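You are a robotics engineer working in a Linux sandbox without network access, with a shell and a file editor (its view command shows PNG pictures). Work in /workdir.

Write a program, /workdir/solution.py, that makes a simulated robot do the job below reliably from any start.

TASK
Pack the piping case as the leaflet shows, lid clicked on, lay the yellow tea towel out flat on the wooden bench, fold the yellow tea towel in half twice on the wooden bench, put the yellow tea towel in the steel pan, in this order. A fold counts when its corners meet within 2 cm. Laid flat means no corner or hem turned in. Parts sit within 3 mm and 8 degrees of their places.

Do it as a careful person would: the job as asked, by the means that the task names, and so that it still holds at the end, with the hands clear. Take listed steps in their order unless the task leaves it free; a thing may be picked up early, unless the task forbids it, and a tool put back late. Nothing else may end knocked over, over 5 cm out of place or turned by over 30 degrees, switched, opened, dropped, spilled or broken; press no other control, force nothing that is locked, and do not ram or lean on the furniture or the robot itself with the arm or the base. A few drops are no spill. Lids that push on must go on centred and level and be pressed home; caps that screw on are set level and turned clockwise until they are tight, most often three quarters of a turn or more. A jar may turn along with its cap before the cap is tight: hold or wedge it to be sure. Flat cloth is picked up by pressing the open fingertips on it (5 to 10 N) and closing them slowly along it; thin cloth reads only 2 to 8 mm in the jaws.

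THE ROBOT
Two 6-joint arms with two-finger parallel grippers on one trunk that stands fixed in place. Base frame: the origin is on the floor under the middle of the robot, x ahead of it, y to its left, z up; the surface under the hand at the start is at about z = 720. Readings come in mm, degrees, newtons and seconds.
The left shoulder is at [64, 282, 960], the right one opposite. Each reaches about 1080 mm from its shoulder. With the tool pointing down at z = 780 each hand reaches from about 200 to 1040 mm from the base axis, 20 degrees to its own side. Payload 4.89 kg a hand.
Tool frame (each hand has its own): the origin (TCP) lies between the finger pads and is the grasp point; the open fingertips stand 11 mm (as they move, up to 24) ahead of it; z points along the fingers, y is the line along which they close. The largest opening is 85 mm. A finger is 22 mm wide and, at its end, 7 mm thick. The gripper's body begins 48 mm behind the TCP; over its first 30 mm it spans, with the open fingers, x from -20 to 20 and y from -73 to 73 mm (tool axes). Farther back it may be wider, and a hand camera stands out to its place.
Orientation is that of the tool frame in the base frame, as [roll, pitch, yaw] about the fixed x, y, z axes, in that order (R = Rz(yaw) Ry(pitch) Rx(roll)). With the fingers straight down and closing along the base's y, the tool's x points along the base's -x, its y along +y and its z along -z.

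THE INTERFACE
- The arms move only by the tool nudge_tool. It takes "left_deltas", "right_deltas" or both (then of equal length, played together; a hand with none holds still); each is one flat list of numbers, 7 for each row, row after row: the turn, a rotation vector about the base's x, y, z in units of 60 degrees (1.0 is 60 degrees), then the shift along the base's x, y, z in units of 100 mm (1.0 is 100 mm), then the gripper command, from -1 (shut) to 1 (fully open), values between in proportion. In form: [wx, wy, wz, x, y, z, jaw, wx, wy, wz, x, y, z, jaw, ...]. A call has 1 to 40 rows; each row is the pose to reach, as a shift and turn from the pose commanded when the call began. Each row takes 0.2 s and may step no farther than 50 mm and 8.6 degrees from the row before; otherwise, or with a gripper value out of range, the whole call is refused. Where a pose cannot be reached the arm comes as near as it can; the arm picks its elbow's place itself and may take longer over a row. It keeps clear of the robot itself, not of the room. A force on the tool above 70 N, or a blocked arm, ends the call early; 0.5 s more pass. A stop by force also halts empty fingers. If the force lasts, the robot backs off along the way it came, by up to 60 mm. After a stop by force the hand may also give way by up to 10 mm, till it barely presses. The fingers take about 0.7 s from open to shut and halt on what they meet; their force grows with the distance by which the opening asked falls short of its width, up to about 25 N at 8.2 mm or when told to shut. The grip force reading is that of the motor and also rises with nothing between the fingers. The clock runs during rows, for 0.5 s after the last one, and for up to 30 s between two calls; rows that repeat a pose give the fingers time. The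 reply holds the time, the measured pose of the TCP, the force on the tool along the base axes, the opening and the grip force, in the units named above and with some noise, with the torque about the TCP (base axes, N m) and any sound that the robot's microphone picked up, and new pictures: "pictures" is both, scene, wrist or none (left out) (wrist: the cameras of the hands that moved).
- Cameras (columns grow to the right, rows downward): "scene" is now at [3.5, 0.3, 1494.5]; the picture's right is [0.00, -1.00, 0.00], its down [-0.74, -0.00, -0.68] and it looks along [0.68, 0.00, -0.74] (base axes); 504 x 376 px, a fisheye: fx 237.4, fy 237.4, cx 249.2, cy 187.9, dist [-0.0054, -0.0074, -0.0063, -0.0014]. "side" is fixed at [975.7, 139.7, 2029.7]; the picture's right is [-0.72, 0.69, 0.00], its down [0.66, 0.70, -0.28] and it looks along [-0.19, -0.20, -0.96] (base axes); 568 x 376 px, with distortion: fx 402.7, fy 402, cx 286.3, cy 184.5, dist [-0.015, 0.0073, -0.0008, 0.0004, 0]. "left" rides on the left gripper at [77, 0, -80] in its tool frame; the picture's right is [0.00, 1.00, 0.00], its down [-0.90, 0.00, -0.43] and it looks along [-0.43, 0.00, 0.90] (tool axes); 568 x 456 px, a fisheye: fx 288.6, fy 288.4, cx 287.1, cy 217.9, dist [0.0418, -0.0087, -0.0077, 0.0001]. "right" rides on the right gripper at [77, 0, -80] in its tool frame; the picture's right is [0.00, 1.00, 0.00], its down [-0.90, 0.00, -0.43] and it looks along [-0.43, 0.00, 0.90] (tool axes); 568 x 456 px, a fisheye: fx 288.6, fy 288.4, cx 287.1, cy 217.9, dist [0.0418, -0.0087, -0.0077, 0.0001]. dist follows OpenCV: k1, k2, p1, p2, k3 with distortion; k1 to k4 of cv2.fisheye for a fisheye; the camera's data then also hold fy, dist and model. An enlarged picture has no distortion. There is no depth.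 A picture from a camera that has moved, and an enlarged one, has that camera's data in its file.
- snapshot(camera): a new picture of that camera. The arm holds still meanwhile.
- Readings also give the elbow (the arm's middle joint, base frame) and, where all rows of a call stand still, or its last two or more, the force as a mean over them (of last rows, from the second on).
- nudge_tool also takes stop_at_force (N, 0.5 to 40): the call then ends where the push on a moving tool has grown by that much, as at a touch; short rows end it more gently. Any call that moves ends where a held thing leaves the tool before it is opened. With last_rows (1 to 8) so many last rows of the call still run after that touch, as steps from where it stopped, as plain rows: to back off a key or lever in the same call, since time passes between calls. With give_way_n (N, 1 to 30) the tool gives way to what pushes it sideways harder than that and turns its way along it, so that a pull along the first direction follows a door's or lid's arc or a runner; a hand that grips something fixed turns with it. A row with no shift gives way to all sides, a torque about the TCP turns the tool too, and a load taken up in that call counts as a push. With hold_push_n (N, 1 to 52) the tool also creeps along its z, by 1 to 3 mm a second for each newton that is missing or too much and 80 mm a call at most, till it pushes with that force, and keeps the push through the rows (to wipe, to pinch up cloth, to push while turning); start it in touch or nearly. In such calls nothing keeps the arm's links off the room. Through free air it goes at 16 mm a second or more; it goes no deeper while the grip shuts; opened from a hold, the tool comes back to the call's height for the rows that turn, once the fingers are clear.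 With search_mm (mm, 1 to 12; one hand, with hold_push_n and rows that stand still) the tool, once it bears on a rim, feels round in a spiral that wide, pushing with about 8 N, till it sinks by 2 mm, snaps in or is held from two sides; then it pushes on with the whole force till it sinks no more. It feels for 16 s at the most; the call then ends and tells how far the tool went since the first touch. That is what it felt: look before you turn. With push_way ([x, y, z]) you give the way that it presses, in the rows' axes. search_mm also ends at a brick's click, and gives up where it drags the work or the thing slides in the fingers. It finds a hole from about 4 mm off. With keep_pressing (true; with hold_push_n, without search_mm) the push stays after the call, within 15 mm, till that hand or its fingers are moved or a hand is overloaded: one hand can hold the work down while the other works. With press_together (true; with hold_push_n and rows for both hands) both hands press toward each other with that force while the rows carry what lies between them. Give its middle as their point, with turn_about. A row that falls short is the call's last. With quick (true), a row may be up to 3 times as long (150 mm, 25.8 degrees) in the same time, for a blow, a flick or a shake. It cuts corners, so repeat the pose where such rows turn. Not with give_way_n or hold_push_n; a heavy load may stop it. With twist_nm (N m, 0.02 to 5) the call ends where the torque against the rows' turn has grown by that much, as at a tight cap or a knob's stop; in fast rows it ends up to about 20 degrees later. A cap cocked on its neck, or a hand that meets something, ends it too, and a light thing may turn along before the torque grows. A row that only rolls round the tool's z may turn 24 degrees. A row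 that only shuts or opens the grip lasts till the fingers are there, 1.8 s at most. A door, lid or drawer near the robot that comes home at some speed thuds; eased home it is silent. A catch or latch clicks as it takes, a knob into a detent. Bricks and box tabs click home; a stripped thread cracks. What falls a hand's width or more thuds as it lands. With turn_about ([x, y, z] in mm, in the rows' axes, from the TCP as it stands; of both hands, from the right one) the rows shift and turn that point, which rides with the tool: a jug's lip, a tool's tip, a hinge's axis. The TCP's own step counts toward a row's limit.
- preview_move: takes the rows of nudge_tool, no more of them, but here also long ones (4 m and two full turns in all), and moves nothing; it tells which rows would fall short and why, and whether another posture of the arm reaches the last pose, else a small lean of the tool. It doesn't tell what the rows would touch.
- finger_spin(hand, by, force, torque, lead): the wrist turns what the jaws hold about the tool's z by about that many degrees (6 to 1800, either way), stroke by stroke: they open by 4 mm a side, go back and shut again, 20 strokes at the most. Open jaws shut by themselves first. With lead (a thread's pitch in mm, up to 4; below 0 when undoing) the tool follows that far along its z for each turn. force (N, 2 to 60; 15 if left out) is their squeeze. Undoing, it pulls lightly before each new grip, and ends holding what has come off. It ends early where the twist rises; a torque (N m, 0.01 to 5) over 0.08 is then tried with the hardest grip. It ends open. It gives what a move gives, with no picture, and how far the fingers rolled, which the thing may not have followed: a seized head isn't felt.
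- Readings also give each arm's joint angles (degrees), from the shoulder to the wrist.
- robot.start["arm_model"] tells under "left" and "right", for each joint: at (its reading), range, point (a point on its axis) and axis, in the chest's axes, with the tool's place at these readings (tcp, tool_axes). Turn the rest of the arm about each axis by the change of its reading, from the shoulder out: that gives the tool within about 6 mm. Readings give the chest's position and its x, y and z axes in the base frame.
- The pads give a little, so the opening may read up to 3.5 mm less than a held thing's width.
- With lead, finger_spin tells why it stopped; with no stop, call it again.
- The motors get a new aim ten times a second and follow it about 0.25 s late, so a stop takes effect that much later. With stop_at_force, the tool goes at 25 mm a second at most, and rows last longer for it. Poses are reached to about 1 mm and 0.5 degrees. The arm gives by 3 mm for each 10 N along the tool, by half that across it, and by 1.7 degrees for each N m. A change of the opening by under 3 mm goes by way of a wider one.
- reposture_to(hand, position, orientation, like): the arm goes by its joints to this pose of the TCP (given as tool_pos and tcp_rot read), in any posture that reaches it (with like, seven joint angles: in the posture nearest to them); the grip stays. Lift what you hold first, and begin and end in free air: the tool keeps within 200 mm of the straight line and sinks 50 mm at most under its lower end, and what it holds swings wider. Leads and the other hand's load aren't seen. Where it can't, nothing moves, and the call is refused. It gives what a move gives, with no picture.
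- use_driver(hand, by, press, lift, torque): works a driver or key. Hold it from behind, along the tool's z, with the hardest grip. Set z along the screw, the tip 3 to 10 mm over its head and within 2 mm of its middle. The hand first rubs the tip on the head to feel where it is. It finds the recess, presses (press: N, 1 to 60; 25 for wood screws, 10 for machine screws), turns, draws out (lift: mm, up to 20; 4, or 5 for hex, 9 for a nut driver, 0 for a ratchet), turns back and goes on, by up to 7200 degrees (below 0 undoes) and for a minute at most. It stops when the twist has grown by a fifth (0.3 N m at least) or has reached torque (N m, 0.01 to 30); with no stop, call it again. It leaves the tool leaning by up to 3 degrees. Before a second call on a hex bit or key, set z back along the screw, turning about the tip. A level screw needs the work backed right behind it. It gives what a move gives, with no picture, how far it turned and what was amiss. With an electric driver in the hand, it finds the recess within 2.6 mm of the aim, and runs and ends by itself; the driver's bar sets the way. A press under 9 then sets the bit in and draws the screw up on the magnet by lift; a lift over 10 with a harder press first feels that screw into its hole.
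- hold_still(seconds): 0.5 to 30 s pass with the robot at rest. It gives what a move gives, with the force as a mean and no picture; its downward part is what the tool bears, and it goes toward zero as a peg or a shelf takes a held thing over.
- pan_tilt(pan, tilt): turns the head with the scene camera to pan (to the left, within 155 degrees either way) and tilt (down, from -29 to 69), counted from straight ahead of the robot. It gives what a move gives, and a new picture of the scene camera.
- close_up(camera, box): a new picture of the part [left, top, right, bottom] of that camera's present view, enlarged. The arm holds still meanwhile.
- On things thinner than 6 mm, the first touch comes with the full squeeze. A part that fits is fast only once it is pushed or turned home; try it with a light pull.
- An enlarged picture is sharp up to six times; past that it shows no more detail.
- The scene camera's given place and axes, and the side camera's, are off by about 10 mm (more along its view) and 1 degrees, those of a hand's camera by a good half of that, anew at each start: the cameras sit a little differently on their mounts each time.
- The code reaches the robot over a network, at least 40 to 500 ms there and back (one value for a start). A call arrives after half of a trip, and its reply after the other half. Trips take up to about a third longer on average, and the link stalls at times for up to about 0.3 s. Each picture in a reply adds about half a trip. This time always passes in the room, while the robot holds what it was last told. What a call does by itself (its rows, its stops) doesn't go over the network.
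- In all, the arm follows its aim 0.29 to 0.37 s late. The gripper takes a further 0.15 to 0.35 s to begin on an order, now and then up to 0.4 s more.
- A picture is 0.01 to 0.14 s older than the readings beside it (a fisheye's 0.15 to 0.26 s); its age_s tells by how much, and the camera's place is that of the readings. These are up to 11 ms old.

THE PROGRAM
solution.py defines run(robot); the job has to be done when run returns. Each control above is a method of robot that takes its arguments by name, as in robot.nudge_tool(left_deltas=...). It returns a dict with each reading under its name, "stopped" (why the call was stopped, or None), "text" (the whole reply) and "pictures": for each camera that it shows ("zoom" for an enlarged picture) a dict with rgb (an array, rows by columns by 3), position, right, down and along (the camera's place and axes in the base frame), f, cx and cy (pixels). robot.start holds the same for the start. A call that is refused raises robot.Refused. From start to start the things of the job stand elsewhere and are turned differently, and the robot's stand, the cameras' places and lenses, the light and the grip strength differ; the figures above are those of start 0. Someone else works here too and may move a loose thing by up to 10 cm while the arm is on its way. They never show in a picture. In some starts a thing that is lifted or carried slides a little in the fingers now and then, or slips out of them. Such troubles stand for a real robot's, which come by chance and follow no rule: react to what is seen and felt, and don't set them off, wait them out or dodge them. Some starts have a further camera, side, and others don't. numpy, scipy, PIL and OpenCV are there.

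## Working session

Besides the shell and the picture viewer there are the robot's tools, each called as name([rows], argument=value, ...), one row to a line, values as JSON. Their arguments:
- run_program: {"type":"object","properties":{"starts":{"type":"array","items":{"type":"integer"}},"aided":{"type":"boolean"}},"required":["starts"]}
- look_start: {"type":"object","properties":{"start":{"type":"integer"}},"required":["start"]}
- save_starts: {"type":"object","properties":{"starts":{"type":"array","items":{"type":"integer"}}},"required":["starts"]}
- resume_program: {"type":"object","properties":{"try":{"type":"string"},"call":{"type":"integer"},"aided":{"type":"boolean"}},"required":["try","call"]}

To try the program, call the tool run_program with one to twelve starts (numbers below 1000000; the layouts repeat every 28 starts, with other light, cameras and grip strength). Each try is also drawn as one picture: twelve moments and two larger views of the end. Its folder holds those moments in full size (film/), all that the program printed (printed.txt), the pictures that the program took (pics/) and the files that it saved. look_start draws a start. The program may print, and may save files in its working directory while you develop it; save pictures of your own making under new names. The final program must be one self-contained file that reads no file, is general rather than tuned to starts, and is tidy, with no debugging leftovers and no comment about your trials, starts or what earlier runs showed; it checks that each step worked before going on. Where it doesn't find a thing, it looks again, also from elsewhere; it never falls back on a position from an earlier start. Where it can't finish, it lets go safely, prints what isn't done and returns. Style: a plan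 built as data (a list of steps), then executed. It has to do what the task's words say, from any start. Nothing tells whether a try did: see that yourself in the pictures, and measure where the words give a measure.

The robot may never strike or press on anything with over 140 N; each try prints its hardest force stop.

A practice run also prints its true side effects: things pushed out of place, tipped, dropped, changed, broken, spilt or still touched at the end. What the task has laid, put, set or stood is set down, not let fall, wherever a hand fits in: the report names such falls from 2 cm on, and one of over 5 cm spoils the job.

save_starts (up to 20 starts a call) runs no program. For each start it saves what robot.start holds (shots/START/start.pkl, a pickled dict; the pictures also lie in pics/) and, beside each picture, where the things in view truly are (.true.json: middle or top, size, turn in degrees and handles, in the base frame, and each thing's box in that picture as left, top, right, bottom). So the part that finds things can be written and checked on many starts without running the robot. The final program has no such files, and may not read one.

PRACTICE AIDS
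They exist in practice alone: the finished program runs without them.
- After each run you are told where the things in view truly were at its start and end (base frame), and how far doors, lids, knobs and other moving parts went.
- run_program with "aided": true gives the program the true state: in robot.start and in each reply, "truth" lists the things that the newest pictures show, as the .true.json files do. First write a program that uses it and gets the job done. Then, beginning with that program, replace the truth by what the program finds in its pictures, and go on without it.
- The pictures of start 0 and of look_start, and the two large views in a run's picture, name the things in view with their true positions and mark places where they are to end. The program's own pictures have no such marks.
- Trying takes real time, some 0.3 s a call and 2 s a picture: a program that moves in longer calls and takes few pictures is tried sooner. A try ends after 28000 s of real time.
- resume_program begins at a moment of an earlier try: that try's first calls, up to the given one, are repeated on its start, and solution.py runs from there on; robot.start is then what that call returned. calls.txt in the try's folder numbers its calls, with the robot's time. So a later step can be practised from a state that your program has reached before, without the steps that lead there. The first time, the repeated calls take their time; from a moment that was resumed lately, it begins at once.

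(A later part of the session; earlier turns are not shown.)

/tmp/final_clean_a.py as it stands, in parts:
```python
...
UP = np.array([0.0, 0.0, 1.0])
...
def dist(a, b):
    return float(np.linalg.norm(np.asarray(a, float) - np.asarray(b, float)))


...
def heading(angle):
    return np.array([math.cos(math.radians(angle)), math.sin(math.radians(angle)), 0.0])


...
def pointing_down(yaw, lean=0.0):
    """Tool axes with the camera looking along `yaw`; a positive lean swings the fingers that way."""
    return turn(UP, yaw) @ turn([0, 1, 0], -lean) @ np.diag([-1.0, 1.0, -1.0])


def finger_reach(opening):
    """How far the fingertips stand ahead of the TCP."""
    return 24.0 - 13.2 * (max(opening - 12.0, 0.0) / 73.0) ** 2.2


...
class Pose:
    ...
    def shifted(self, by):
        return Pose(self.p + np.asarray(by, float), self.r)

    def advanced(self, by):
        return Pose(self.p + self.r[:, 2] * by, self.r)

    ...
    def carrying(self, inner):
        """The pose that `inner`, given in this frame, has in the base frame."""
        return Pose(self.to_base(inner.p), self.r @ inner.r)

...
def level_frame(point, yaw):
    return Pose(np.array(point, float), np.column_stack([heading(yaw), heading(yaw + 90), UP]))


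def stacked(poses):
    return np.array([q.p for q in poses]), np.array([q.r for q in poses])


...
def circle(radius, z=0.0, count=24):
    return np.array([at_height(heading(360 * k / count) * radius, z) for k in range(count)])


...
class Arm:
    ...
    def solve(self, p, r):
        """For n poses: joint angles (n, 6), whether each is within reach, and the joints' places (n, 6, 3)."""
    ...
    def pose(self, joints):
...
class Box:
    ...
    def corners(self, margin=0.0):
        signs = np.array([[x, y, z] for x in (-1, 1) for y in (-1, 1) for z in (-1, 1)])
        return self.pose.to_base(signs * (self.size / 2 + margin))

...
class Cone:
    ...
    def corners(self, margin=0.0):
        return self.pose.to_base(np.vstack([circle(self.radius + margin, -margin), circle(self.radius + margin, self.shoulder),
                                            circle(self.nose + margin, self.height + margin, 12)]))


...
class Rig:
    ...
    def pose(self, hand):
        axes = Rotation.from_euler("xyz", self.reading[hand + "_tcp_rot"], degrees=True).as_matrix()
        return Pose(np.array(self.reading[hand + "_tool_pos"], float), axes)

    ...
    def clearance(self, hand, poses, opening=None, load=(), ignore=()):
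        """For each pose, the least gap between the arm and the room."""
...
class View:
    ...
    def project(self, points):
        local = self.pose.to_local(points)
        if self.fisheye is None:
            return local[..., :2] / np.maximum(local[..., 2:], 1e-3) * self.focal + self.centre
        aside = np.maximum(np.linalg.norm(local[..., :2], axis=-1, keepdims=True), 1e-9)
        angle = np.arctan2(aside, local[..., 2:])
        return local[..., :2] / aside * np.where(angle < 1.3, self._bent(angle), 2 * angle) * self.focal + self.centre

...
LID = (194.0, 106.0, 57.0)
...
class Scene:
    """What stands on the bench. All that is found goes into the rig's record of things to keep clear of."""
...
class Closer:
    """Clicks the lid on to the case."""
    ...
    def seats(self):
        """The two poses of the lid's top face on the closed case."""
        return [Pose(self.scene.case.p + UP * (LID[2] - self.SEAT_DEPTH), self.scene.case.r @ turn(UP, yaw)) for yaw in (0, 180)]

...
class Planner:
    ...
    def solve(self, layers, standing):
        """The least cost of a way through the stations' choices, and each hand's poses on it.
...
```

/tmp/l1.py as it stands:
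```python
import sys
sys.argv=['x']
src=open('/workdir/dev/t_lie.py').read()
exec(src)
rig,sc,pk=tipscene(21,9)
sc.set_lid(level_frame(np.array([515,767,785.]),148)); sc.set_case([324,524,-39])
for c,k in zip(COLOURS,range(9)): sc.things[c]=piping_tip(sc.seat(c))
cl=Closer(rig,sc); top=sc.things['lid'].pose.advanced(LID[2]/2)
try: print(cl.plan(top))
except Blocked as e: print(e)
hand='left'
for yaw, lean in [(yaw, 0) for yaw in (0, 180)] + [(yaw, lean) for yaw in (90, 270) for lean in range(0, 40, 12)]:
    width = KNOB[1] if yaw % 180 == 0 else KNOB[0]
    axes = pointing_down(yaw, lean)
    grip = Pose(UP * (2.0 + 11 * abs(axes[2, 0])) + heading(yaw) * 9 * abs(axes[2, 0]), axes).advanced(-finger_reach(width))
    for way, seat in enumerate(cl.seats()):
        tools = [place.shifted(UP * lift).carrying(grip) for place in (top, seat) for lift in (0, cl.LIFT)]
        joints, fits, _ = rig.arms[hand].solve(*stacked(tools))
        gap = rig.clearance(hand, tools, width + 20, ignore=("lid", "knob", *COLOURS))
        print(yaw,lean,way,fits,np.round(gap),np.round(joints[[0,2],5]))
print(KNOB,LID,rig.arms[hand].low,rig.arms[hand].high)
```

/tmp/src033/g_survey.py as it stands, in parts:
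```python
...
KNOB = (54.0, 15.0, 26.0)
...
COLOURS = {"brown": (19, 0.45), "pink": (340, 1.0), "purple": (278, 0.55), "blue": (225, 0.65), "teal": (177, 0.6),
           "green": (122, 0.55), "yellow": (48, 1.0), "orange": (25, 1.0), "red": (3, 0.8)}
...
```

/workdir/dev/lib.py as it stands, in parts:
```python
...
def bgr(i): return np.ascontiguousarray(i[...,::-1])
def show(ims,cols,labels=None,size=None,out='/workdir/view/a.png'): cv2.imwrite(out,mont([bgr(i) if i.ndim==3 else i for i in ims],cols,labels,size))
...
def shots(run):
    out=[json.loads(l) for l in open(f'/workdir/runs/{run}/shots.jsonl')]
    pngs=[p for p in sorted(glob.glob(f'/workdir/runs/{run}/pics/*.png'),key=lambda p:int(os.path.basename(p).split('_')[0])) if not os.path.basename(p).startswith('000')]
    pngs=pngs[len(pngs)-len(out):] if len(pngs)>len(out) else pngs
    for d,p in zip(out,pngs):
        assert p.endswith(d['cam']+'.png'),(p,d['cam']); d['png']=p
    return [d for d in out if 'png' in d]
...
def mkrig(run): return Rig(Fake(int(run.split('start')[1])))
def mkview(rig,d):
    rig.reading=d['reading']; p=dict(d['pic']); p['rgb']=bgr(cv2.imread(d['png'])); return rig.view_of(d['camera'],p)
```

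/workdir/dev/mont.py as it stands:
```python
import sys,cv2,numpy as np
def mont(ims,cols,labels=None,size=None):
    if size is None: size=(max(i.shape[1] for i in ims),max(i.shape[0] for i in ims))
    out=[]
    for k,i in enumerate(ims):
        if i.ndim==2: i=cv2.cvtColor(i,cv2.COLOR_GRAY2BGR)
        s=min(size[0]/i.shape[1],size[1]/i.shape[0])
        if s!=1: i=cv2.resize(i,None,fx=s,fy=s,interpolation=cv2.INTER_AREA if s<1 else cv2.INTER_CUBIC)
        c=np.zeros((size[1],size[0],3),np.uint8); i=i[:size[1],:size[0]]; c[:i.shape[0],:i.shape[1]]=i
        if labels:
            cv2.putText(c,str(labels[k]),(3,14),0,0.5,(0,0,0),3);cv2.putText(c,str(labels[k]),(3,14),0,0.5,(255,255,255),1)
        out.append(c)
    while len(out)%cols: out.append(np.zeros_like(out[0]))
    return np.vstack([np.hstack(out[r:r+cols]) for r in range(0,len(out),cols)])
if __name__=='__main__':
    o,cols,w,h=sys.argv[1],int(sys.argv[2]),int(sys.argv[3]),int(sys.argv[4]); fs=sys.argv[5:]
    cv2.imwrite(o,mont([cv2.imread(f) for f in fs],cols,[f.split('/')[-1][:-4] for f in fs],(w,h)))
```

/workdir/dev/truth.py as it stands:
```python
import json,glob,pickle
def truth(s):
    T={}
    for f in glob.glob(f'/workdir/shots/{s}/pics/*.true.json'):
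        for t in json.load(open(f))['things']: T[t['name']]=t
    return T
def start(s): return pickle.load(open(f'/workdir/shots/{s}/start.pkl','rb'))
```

```bash
cd /workdir && ls runs/033_start242/pics | sed -n 1,3p; ls runs/033_start242/pics | wc -l; grep -n "def shots" -A14 dev/lib.py; grep -n "def mkview" -A10 dev/lib.py; grep -n "def show" -A14 dev/lib.py; grep -n "def pressing" -A4 src/*.py; grep -n "def set_lid" -A12 src/g_survey.py; grep -n "def look_again" -A40 src/g_survey.py; grep -n "BOARD\b" src/*.py | head; cat >> /tmp/l1.py <<'EOF'
print()
for yaw, lean in [(yaw, lean) for yaw in (0,180) for lean in range(-24, 25, 6)]:
    width = KNOB[1]
    axes = pointing_down(yaw, lean)
    grip = Pose(UP * (2.0 + 11 * abs(axes[2, 0])) - heading(yaw) * 9 * axes[2, 0], axes).advanced(-finger_reach(width))
    for way, seat in enumerate(cl.seats()):
        tools = [place.shifted(UP * lift).carrying(grip) for place in (top, seat) for lift in (0, cl.LIFT)]
        joints, fits, _ = rig.arms[hand].solve(*stacked(tools))
        gap = rig.clearance(hand, tools, width + 20, ignore=("lid", "knob", *COLOURS))
        if abs(joints[0,5]-joints[2,5])<100: print(yaw,lean,round(axes[2,0],2),way,fits,np.round(gap),np.round(joints[2]))
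EOF
timeout 100 python /tmp/l1.py | tail -19
```

```text
000_left.json
000_left.png
000_right.json
1810
15:def shots(run):
16-    out=[json.loads(l) for l in open(f'/workdir/runs/{run}/shots.jsonl')]
17-    pngs=[p for p in sorted(glob.glob(f'/workdir/runs/{run}/pics/*.png'),key=lambda p:int(os.path.basename(p).split('_')[0])) if not os.path.basename(p).startswith('000')]
18-    pngs=pngs[len(pngs)-len(out):] if len(pngs)>len(out) else pngs
19-    for d,p in zip(out,pngs):
20-        assert p.endswith(d['cam']+'.png'),(p,d['cam']); d['png']=p
21-    return [d for d in out if 'png' in d]
22-class Fake:
23-    def __init__(s,n): s.start=start(n%28)
24-def mkrig(run): return Rig(Fake(int(run.split('start')[1])))
25-def mkview(rig,d):
26-    rig.reading=d['reading']; p=dict(d['pic']); p['rgb']=bgr(cv2.imread(d['png'])); return rig.view_of(d['camera'],p)
25:def mkview(rig,d):
26-    rig.reading=d['reading']; p=dict(d['pic']); p['rgb']=bgr(cv2.imread(d['png'])); return rig.view_of(d['camera'],p)
8:def show(ims,cols,labels=None,size=None,out='/workdir/view/a.png'): cv2.imwrite(out,mont([bgr(i) if i.ndim==3 else i for i in ims],cols,labels,size))
9-def loadpic(png):
10-    d=json.load(open(png[:-3]+'json')); d['rgb']=bgr(cv2.imread(png)); return d
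11-class Still:
12-    """fake robot that only returns the start pictures"""
13-    def __init__(s,n): s.start=start(n)
14-    def snapshot(s,camera): return {'pictures':{camera:s.start['pictures'][camera]}}
15-def shots(run):
16-    out=[json.loads(l) for l in open(f'/workdir/runs/{run}/shots.jsonl')]
17-    pngs=[p for p in sorted(glob.glob(f'/workdir/runs/{run}/pics/*.png'),key=lambda p:int(os.path.basename(p).split('_')[0])) if not os.path.basename(p).startswith('000')]
18-    pngs=pngs[len(pngs)-len(out):] if len(pngs)>len(out) else pngs
19-    for d,p in zip(out,pngs):
20-        assert p.endswith(d['cam']+'.png'),(p,d['cam']); d['png']=p
21-    return [d for d in out if 'png' in d]
22-class Fake:
src/d_rig.py:21:def pressing(force):
src/d_rig.py-22-    """The options of a move that keeps pushing straight down."""
src/d_rig.py-23-    return dict(hold_push_n=force, push_way=[0, 0, -1])
src/d_rig.py-24-
src/d_rig.py-25-
268:    def set_lid(self, pose):
269-        """`pose` is that of the middle of the lid's top face."""
270-        self.things["lid"] = Box(pose.advanced(-LID[2] / 2), np.array(LID))
271-        self.things["knob"] = Box(pose.advanced(KNOB[2] / 2), np.array(KNOB))
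272-
273-    def find_lid(self, views):
274-        lid = self.find_box(self.without(views, "leaflet", "case", "pan"), (pale, white), LID, self.floor + BOARD[2], 0.45)
275-        if lid:
276-            self.set_lid(lid.pose.advanced(LID[2] / 2))
277-        return lid is not None
278-
279-    def find_board(self, views):
280-        board = self.find_box(self.without(views, "leaflet", "lid", "pan"), (dark_grey,), BOARD, self.floor, 0.35)
428:    def look_again(self, swing=0.0, closely=False):
429-        """Looks over the whole bench for the loose things, and if asked from close by round the lid."""
430-        self.keep_above(LID[2] + KNOB[2] + 15)
431-        views = self.overview(swing=swing)
432-        if closely:
433-            back, left, _ = self.bench.pose.to_local(self.things["lid"].pose.p)
434-            views += self.overview([(back + b, left + a) for a in (-170, 0, 170) for b in (-250, -60)], 270.0, -swing)
435-        del self.things["unexplored"]
436-        if not views:
437-            return
438-        self.find_pan(views)
439-        self.find_lid(views)
440-        self.find_towel(views)
441-        if self.find_case(views):
442-            for _ in range(2):
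443-                view = self.rig.look_at(self.case.p, 220.0)
444-                if view:
445-                    self.set_case(self.fit_case(self.without([view], *PEGS, *self.packed), reaches=(12, 8, 4)).values)
446-        self.find_tips(views)
src/g_survey.py:7:BOARD = (220.0, 240.0, 8.0)
src/g_survey.py:274:        lid = self.find_box(self.without(views, "leaflet", "case", "pan"), (pale, white), LID, self.floor + BOARD[2], 0.45)
src/g_survey.py:280:        board = self.find_box(self.without(views, "leaflet", "lid", "pan"), (dark_grey,), BOARD, self.floor, 0.35)

0 -24 0.41 1 [ True  True False False] [61. 88. 36. 88.] [-75. -16. 160. 134.  68.  64.]
0 -18 0.31 1 [ True  True False False] [61. 88. 36. 88.] [-69. -15. 160. 139.  73.  71.]
0 -12 0.21 1 [ True  True False False] [61. 88. 36. 81.] [-63. -13. 159. 143.  78.  78.]
0 -6 0.1 1 [ True  True False  True] [60. 88. 36. 80.] [-56. -11. 157. 146.  84.  85.]
0 0 0.0 1 [ True  True False  True] [60. 88. 34. 86.] [-50.  -8. 156. 148.  90.  91.]
0 6 -0.1 1 [ True  True False  True] [60. 88. 36. 88.] [-44.  -6. 154. 147.  96.  97.]
0 12 -0.21 1 [ True  True  True  True] [61. 88. 36. 88.] [-38.  -3. 151. 146. 102. 103.]
0 18 -0.31 1 [ True  True  True  True] [61. 88. 36. 88.] [-33.  -0. 149. 143. 107. 108.]
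0 24 -0.41 1 [ True  True  True  True] [61. 88. 36. 88.] [-29.   3. 146. 140. 112. 114.]
180 -24 0.41 1 [ True  True  True  True] [61. 88. 36. 88.] [-29.   3. 146. 140. 112. -66.]
180 -18 0.31 1 [ True  True  True  True] [61. 88. 36. 88.] [-33.  -0. 149. 143. 107. -72.]
180 -12 0.21 1 [ True  True  True  True] [61. 88. 36. 88.] [-38.  -3. 151. 146. 102. -77.]
180 -6 0.1 1 [ True  True False  True] [60. 88. 36. 88.] [-44.  -6. 154. 147.  96. -83.]
180 0 0.0 1 [ True  True False  True] [60. 88. 34. 86.] [-50.  -8. 156. 148.  90. -89.]
180 6 -0.1 1 [ True  True False  True] [60. 88. 36. 80.] [-56. -11. 157. 146.  84. -95.]
180 12 -0.21 1 [ True  True False False] [61. 88. 36. 81.] [ -63.  -13.  159.  143.   78. -102.]
180 18 -0.31 1 [ True  True False False] [61. 88. 36. 88.] [ -69.  -15.  160.  139.   73. -109.]
180 24 -0.41 1 [ True  True False False] [61. 88. 36. 88.] [ -75.  -16.  160.  134.   68. -116.]
```

```bash
cd /workdir && cat > /tmp/l2.py <<'EOF'
import sys
def log(*a): print(*a)
exec(open('/workdir/dev/lib.py').read())
S=shots('033_start242')
idx=[k for k,d in enumerate(S) if d['cam']=='left' and abs(d['reading']['left_tool_pos'][0]-915.7)<1.5 and abs(d['reading']['left_tool_pos'][1]-133.2)<1.5]
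k=idx[0]; print(idx, [ (j,S[j]['reading']['time'],S[j]['reading']['left_tool_pos']) for j in range(k-9,k+2)])
sel=[k-14,k-9,k-7,k-6,k-5,k-4,k,k+1]
show([bgr(cv2.imread(S[j]['png'])) for j in sel],4,[str(S[j]['reading']['time']) for j in sel])
EOF
timeout 100 python /tmp/l2.py
```

```text
Traceback (most recent call last):
  File "/tmp/l2.py", line 6, in <module>
    k=idx[0]; print(idx, [ (j,S[j]['reading']['time'],S[j]['reading']['left_tool_pos']) for j in range(k-9,k+2)])
                              ~~~~~~~~~~~~~~~^^^^^^^^
KeyError: 'time'
```

View /workdir/view/a.png

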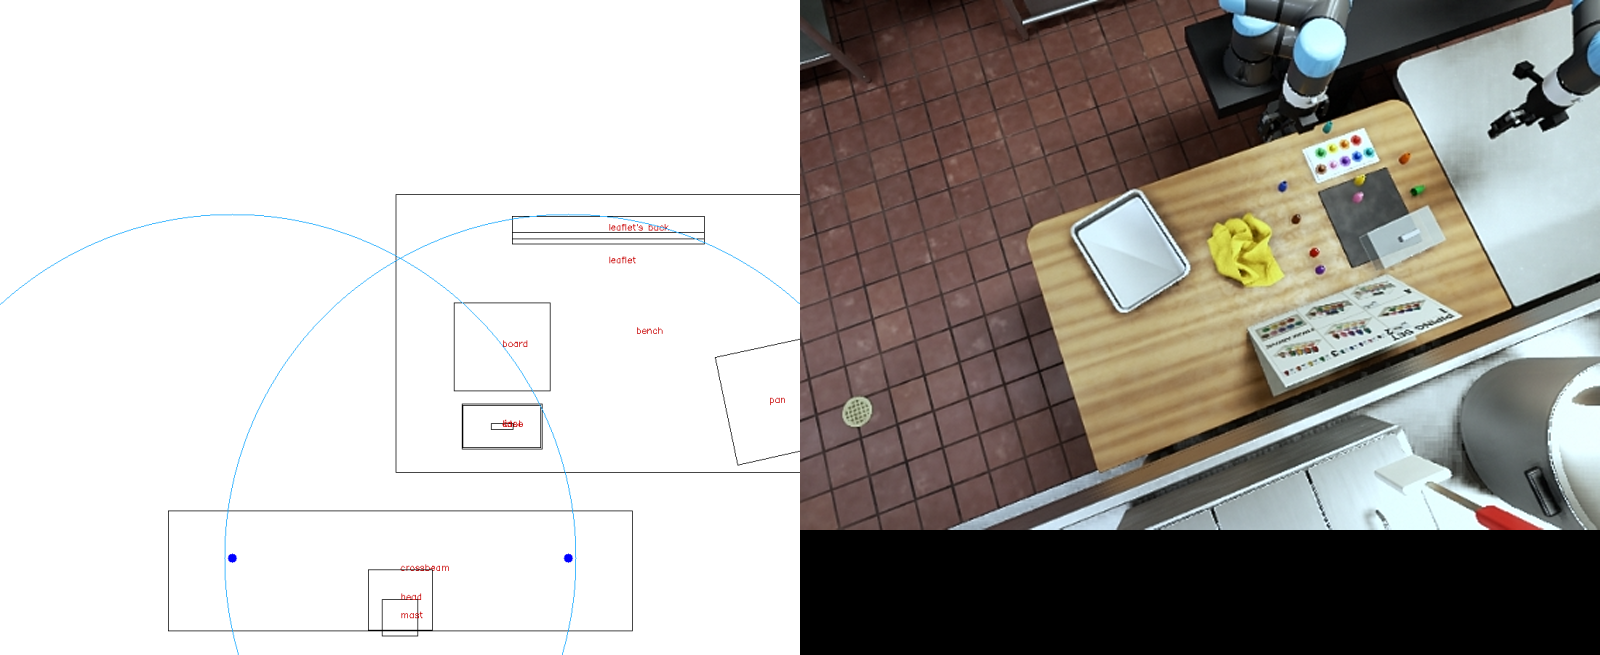

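```bash
cd /workdir && sed -i "s/S\[j\]\['reading'\]\['time'\],//; s/str(S\[j\]\['reading'\]\['time'\])/str(j)/" /tmp/l2.py && timeout 100 python /tmp/l2.py
```

```text
[77] [(68, [870.0, 287.0, 1041.4]), (69, [697.7, 228.2, 859.8]), (70, [698.1, 229.7, 859.0]), (71, [905.9, 253.8, 846.7]), (72, [846.0, 241.0, 804.3]), (73, [841.5, 242.1, 802.8]), (74, [616.8, 304.7, 808.0]), (75, [619.4, 305.4, 808.9]), (76, [696.4, 231.8, 839.9]), (77, [915.7, 133.2, 890.2]), (78, [916.3, 246.1, 890.8])]
```

View /workdir/view/a.png

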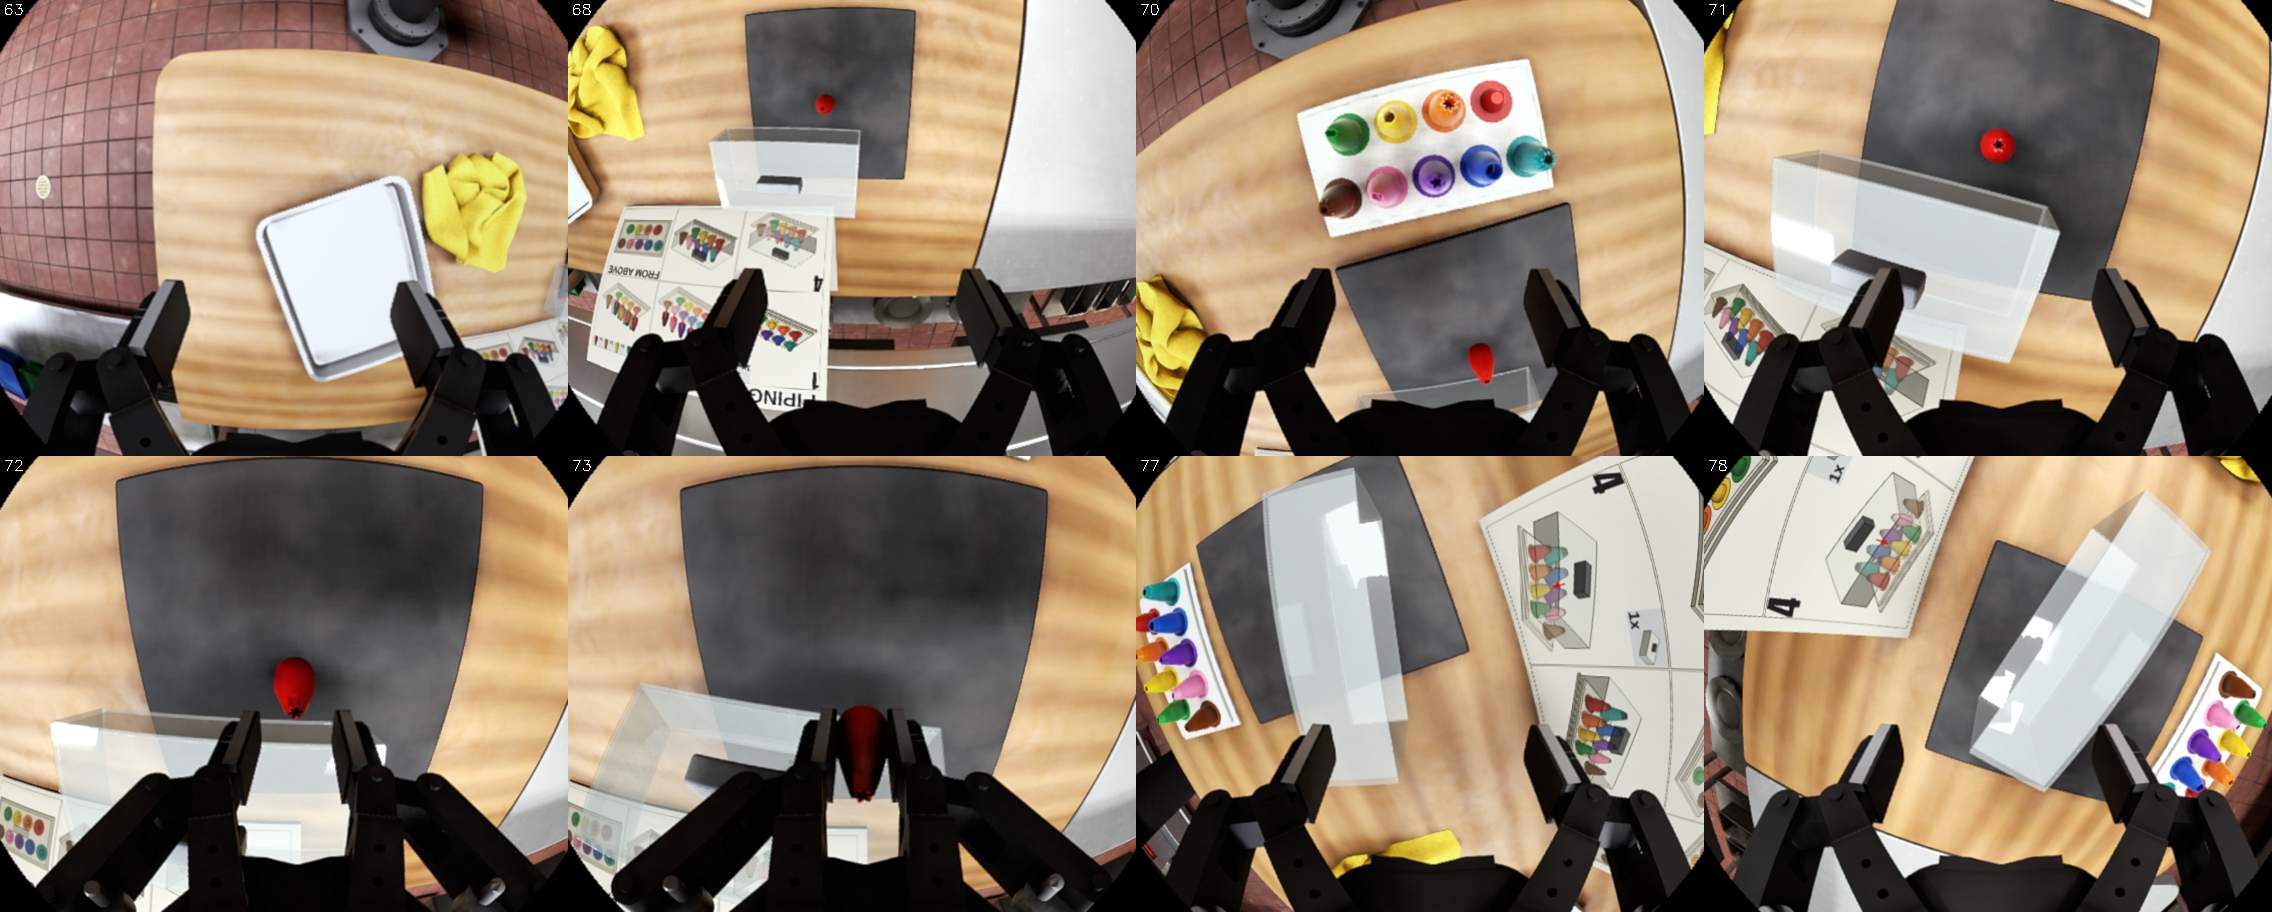

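```bash
cd /workdir && cat > /tmp/l3.py <<'EOF'
import sys
def log(*a): print(*a)
exec(open('/workdir/dev/lib.py').read())
np.set_printoptions(suppress=True,precision=1,linewidth=200)
run='033_start242'; S=shots(run); rig=mkrig(run); sc=Scene(rig); cl=Closer(rig,sc)
top=level_frame(np.array([933,188,785.]),-103)
ims=[];lab=[]
for j in range(0,73):
    d=S[j]
    if d['cam']!='left': continue
    v=mkview(rig,d); px=v.project(top.p[None])[0]
    if 120<px[0]<450 and 60<px[1]<330 and dist(v.pose.p,top.p)<420:
        im=np.ascontiguousarray(v.rgb.copy())
        for P in Box(top.advanced(-LID[2]/2),np.array(LID)).corners():
            cv2.circle(im,tuple(np.int32(v.project(P[None])[0])),3,(255,0,0),-1)
        ims.append(im); lab.append(str(j))
print(lab)
for j in (71,72):
    v=mkview(rig,S[j]); im=np.ascontiguousarray(v.rgb.copy())
    for P in Box(top.advanced(-LID[2]/2),np.array(LID)).corners(): cv2.circle(im,tuple(np.int32(v.project(P[None])[0])),3,(255,0,0),-1)
    ims.append(im); lab.append(str(j))
show(ims[-8:],4,lab[-8:])
EOF
timeout 100 python /tmp/l3.py; sed -n 1,33p runs/033_start242/log.txt | grep -v "^#" ; grep -n "stopped" runs/033_start242/log.txt | head -20 | cut -c1-150; awk 'NR<330' runs/033_start242/log.txt | grep nudge | python -c "
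import sys,re
for l in sys.stdin:
    m=re.search(r'F\[([^\]]*)\]',l); f=[float(x) for x in m.group(1).split(',')]
    if max(map(abs,f))>3: print(l[:130].strip())
"
```

```text
['5', '68', '71']
===== find the things of the job
  box (215.0, 275.0, 40.0) 0.83 white
  box (215.0, 275.0, 40.0) 0.85 white
  box (194.0, 106.0, 57.0) 0.7 white
  box (220.0, 240.0, 8.0) 0.7 dark_grey
52:#43 t106 r168 nudge  l7 [603.3, 49.1, 746.9] F[0.3, 0.1, 0.9] w24.1 g23.6 stopped in row 7 (left hand): the force on the tool changed 
74:#61 t136 r217 nudge  l11 [656.9, 167.7, 760.1] F[0.4, 0.4, 1.3] w23.9 g23.8 stopped in row 10 (left hand): the force on the tool changed
99:#79 t165 r258 nudge  l10 [659.3, 206.1, 761.9] F[-1.3, -0.4, 1.0] w23.6 g23.4 stopped in row 10 (left hand): the force on the tool changed
124:#97 t194 r303 nudge  l11 [661.7, 242.1, 760.8] F[-0.6, -3.0, 1.0] w23.9 g23.8 stopped in row 10 (left hand): the force on the tool changed
149:#115 t224 r357 nudge  l11 [665.4, 282.1, 760.4] F[-0.2, -0.4, 0.9] w24.0 g23.9 stopped in row 9 (left hand): the force on the tool changed 
174:#133 t253 r398 nudge  l11 [668.3, 320.6, 760.5] F[-0.8, -0.7, 0.6] w23.5 g24.2 stopped in row 11 (left hand): the force on the tool changed
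199:#151 t283 r440 nudge  l11 [611.8, 191.7, 759.8] F[0.6, -0.4, 1.2] w23.7 g23.8 stopped in row 10 (left hand): the force on the tool changed
224:#169 t311 r486 nudge  l10 [614.6, 230.1, 762.0] F[-0.4, -0.2, 1.6] w23.2 g23.4 stopped in row 9 (left hand): the force on the tool changed 
247:#186 t343 r530 nudge  l7 [664.1, 431.4, 746.5] F[-1.1, 0.7, -0.5] w24.0 g24.0 stopped in row 6 (left hand): the force on the tool changed 
269:#204 t374 r571 nudge  l11 [618.1, 267.6, 760.9] F[-0.7, -0.6, 1.9] w23.5 g23.6 stopped in row 10 (left hand): the force on the tool changed
324:#246 t446 r660 nudge  l10 [618.6, 306.7, 761.0] F[-1.0, 0.5, 2.4] w23.6 g23.9 stopped in row 10 (left hand): the force on the tool changed
#96 t191 r297 nudge  l4 [661.6, 242.0, 766.9] F[-0.8, -3.3, 2.8] w23.9 g24.2
#114 t221 r351 nudge  l4 [664.7, 282.4, 766.3] F[-2.2, -3.3, 3.0] w24.0 g23.7
#203 t371 r565 nudge  l4 [618.0, 268.0, 767.4] F[-3.4, -1.1, 3.5] w23.5 g24.0
#234 t426 r630 nudge  l6 [846.0, 241.0, 804.3] F[-1.0, 0.8, 5.4] w37.5 g0.1
```

View /workdir/view/a.png

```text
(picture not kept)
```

```bash
cd /workdir && python - <<'EOF'
import glob,re
for f in sorted(glob.glob('runs/0[23]*/log.txt')):
    if int(f[5:8])<26: continue
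    cur=None
    for l in open(f):
        if l.startswith('====='):
            if cur: print(f[5:-8],' | '.join(cur))
            cur=[] if 'half again' in l else None
        elif cur is not None and re.match(r'\s*(PINCH|FOLD\?|FAILED)',l): cur.append(re.sub(r'\s+',' ',l.strip())[:62].replace('PINCH ','').replace("FAILED ",""))
    if cur: print(f[5:-8],' | '.join(cur))
EOF
```

```text
026_start112 right 0 2.8 41.8 0 | right 1 4.3 41.1 1 | left 0 3.9 42.2 0 | FOLD? [163. 168. 207. 217.] [11. 3.6 6.8 5.4]
026_start113 right 0 2.4 32.7 0 | left 0 3.4 35.8 0 | FOLD? [157. 179. 209. 215.] [ 7.9 12.8 6.8 10.7]
026_start115 right 0 6.1 26.9 0 | left 0 4.4 41.5 0 | FOLD? [165. 165. 206. 212.] [6.7 4. 5.2 5.4]
026_start118 right 0 3.1 31.6 0 | left 0 2.4 30.2 0 | FOLD? [164. 167. 204. 217.] [6.3 9.4 3.9 8.3]
026_start122 left 0 3.7 23.6 0 | right 0 4.6 22.7 0 | FOLD? [162. 167. 210. 213.] [3.8 3.8 4.9 7.7]
026_start124 right 0 2.1 27.2 0 | right 1 3.3 26.7 1 | left 0 4.5 24.9 0 | FOLD? [165. 169. 208. 216.] [14.8 11.4 7. 5.2]
026_start125 right 0 2.1 35.3 0 | right 1 2.4 26.7 1 | right 2 3.0 44.0 2 | OutOfReach('a pose was out of reach')
026_start125 left 0 2.3 43.9 0 | left 1 3.4 39.3 1 | right 0 4.2 38.9 0 | FOLD? [160. 166. 207. 213.] [6.2 4.1 3. 7.3]
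030_start139 right 0 2.2 23.0 0 13 | right 1 3.9 34.0 1 13 | left 0 2.0 33.3 0 13 | FOLD? [160. 170. 195. 215.] [9.7 7.1 8.2 6.3]
030_start140 right 0 4.1 27.8 0 9 | left 0 5.3 24.7 0 9 | FOLD? [166. 166. 211. 212.] [9.7 3.9 4.2 5.8]
030_start144 right 0 3.6 32.3 0 13 | OutOfReach('a pose was out of reach')
030_start144 right 0 4.0 32.6 0 9 | OutOfReach('a pose was out of reach')
030_start147 left 0 6.2 26.3 0 13 | right 0 4.1 32.4 0 13 | FOLD? [162. 164. 209. 210.] [4.6 4.7 3.1 6.3]
030_start153 left 0 3.9 4.1 0 13 | right 0 6.0 22.4 0 13 | FOLD? [162. 167. 209. 217.] [ 3.5 3.8 3.6 10.8]
030_start153 left 0 3.3 32.4 0 9 | right 0 2.4 32.4 0 9 | FOLD? [211. 222. 244. 348.] [29. 9.1 8.4 71.1] | Missed("the towel's corners do not meet")
030_start154 right 0 3.1 21.0 0 13 | left 0 5.8 21.1 0 13 | FOLD? [162. 173. 203. 213.] [9.7 3. 4.8 3.2]
030_start154 right 0 2.1 21.2 0 13 | right 1 3.7 20.9 1 13 | left 0 2.5 20.9 0 13 | FOLD? [152. 184. 208. 230.] [27.9 2.1 12.9 8.1] | Missed("the towel's corners do not meet")
030_start165 right 0 5.2 35.0 0 13 | left 0 4.5 37.9 0 13 | FOLD? [162. 167. 208. 209.] [8.3 3.4 3.9 5.2]
031_start169 left 0 2.2 28.2 0 11.0 | left 1 1.8 38.2 1 11.0 | left 2 1.9 41.0 2 11.0 | left 3 3.1 35.3 3 11.0 | right 0 1.5 27.7 0 11.0 | right 1 2.6 41.1 1 11.0 | FOLD? [163. 168. 198. 221.] [5.3 4.7 2.6 8.2] | Missed("the towel's corners do not meet")
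031_start169 left 0 2.1 17.9 0 11.0 | left 1 2.5 35.9 1 11.0 | left 2 2.0 40.7 2 11.0 | left 3 3.7 40.3 3 11.0 | right 0 2.2 35.4 0 11.0
031_start171 right 0 2.6 24.4 0 11.0 | right 1 5.2 19.8 1 11.0 | left 0 5.9 18.1 0 11.0 | FOLD? [162. 167. 210. 215.] [6.7 5.8 4. 3.8]
031_start172 right 0 3.5 25.3 0 11.0 | left 0 5.9 19.8 0 11.0 | FOLD? [161. 165. 207. 212.] [ 5.9 6.5 -1.4 6.8]
031_start176 right 0 6.6 23.4 0 11.0 | left 0 5.4 22.9 0 11.0 | FOLD? [164. 165. 208. 214.] [5.4 3.2 5.1 3.5]
031_start184 right 0 2.1 27.6 0 11.0 | left 0 2.5 28.2 0 11.0 | left 1 2.5 18.7 1 11.0 | left 2 2.7 25.4 2 11.0 | left 3 2.3 18.1 3 11.0 | FOLD? [204. 212. 252. 278.] [22.6 43.4 7.5 52.2] | Missed("the towel's corners do not meet")
031_start194 right 0 6.3 24.6 0 11.0 | left 0 4.8 24.6 0 11.0 | FOLD? [163. 167. 210. 210.] [6.7 3.3 5.5 4. ]
032_start169 right 0 4.7 6.7 0 15.0 | FOLD? [197. 207. 220. 257.] [36.4 5. 8.4 61.6] | Missed("the towel's corners do not meet")
032_start172 right 0 3.0 26.0 0 22.0 | left 0 4.0 25.8 0 22.0
032_start184 left 0 4.5 27.3 0 22.0 | FOLD? [163. 168. 209. 217.] [10.6 2.4 6.6 9. ]
032_start196 right 0 5.2 25.6 0 22.0 | FOLD? [166. 166. 210. 231.] [ 9.8 2.6 7.7 21.2] | Missed("the towel's corners do not meet")
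032_start196 right 0 2.8 36.8 0 22.0 | FOLD? [162. 166. 199. 219.] [ 5.5 5.4 4.3 11.2]
032_start199 left 0 5.0 28.4 0 15.0 | FOLD? [164. 164. 207. 210.] [3.9 7.1 4.9 7.5]
032_start199 left 0 6.0 15.2 0 15.0 | FOLD? [163. 164. 207. 218.] [10.4 3.2 6. 4.4]
032_start204 left 0 5.4 25.8 0 22.0 | FOLD? [170. 170. 207. 228.] [15. 8.6 4.9 9.8] | Missed("the towel's corners do not meet")
033_start234 left 0 3.5 35.9 0 12.5 | TooThin('the fingers have got only the upper layer')
033_start234 left 0 4.7 35.8 0 13.7 | right 0 3.4 35.7 0 13.7 | FOLD? [166. 167. 209. 219.] [11.6 4.9 19.1 3.6] | Missed("the towel's corners do not meet")
033_start234 right 0 2.8 36.1 0 13.7 | TooThin('the fingers have got only the upper layer')
033_start234 left 0 4.1 36.0 0 14.9 | right 0 4.1 21.5 0 14.9 | FOLD? [163. 170. 208. 230.] [ 3.4 5.4 9.9 19.1] | Missed("the towel's corners do not meet")
033_start235 right 0 2.5 31.0 0 12.5 | TooThin('the fingers have got only the upper layer')
033_start236 right 0 2.4 17.4 0 12.5 | TooThin('the fingers have got only the upper layer')
033_start236 right 0 4.3 21.5 0 13.7 | left 0 6.7 12.7 0 13.7 | FOLD? [160. 169. 206. 214.] [ 8.2 -1.4 5.3 3.6]
033_start237 left 0 3.8 18.8 0 12.5 | right 0 3.7 30.0 0 12.5 | FOLD? [164. 164. 211. 214.] [5.6 5.3 3.8 4.2]
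033_start238 right 0 7.7 34.8 0 12.5 | left 0 4.5 35.0 0 12.5 | FOLD? [165. 167. 206. 221.] [11.4 5.3 2.7 9.5]
033_start238 right 0 3.4 44.1 0 12.5 | TooThin('the fingers have got only the upper layer')
033_start238 right 0 5.0 32.4 0 13.7 | left 1 2.9 33.2 1 13.7 | FOLD? [165. 167. 196. 218.] [11.9 14.1 4.8 6.4] | Missed("the towel's corners do not meet")
033_start239 right 0 3.6 22.4 0 12.5 | TooThin('the fingers have got only the upper layer')
033_start239 left 0 2.6 22.4 0 13.7 | TooThin('the fingers have got only the upper layer')
033_start240 right 0 4.3 20.1 0 12.5 | left 0 6.4 12.1 0 12.5 | FOLD? [162. 163. 207. 215.] [7.6 3. 5.2 4.5]
033_start241 left 0 6.3 12.1 0 12.5 | right 0 4.1 21.7 0 12.5 | FOLD? [163. 167. 209. 228.] [ 7.5 2.1 6.6 20.2] | Missed("the towel's corners do not meet")
033_start241 left 0 8.5 18.1 0 12.5 | right 0 3.9 21.6 0 12.5 | FOLD? [163. 166. 207. 219.] [ 7.4 -1.1 5. 12.4]
033_start243 left 0 3.6 31.1 0 12.5 | TooThin('the fingers have got only the upper layer')
033_start243 left 0 4.0 40.9 0 13.7 | right 0 3.7 40.9 0 13.7 | FOLD? [159. 166. 212. 212.] [6.6 5.4 3. 3.9]
033_start244 left 0 4.3 38.7 0 12.5 | right 0 4.2 38.7 0 12.5 | FOLD? [163. 166. 210. 215.] [4.5 5.4 6. 6.2]
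```

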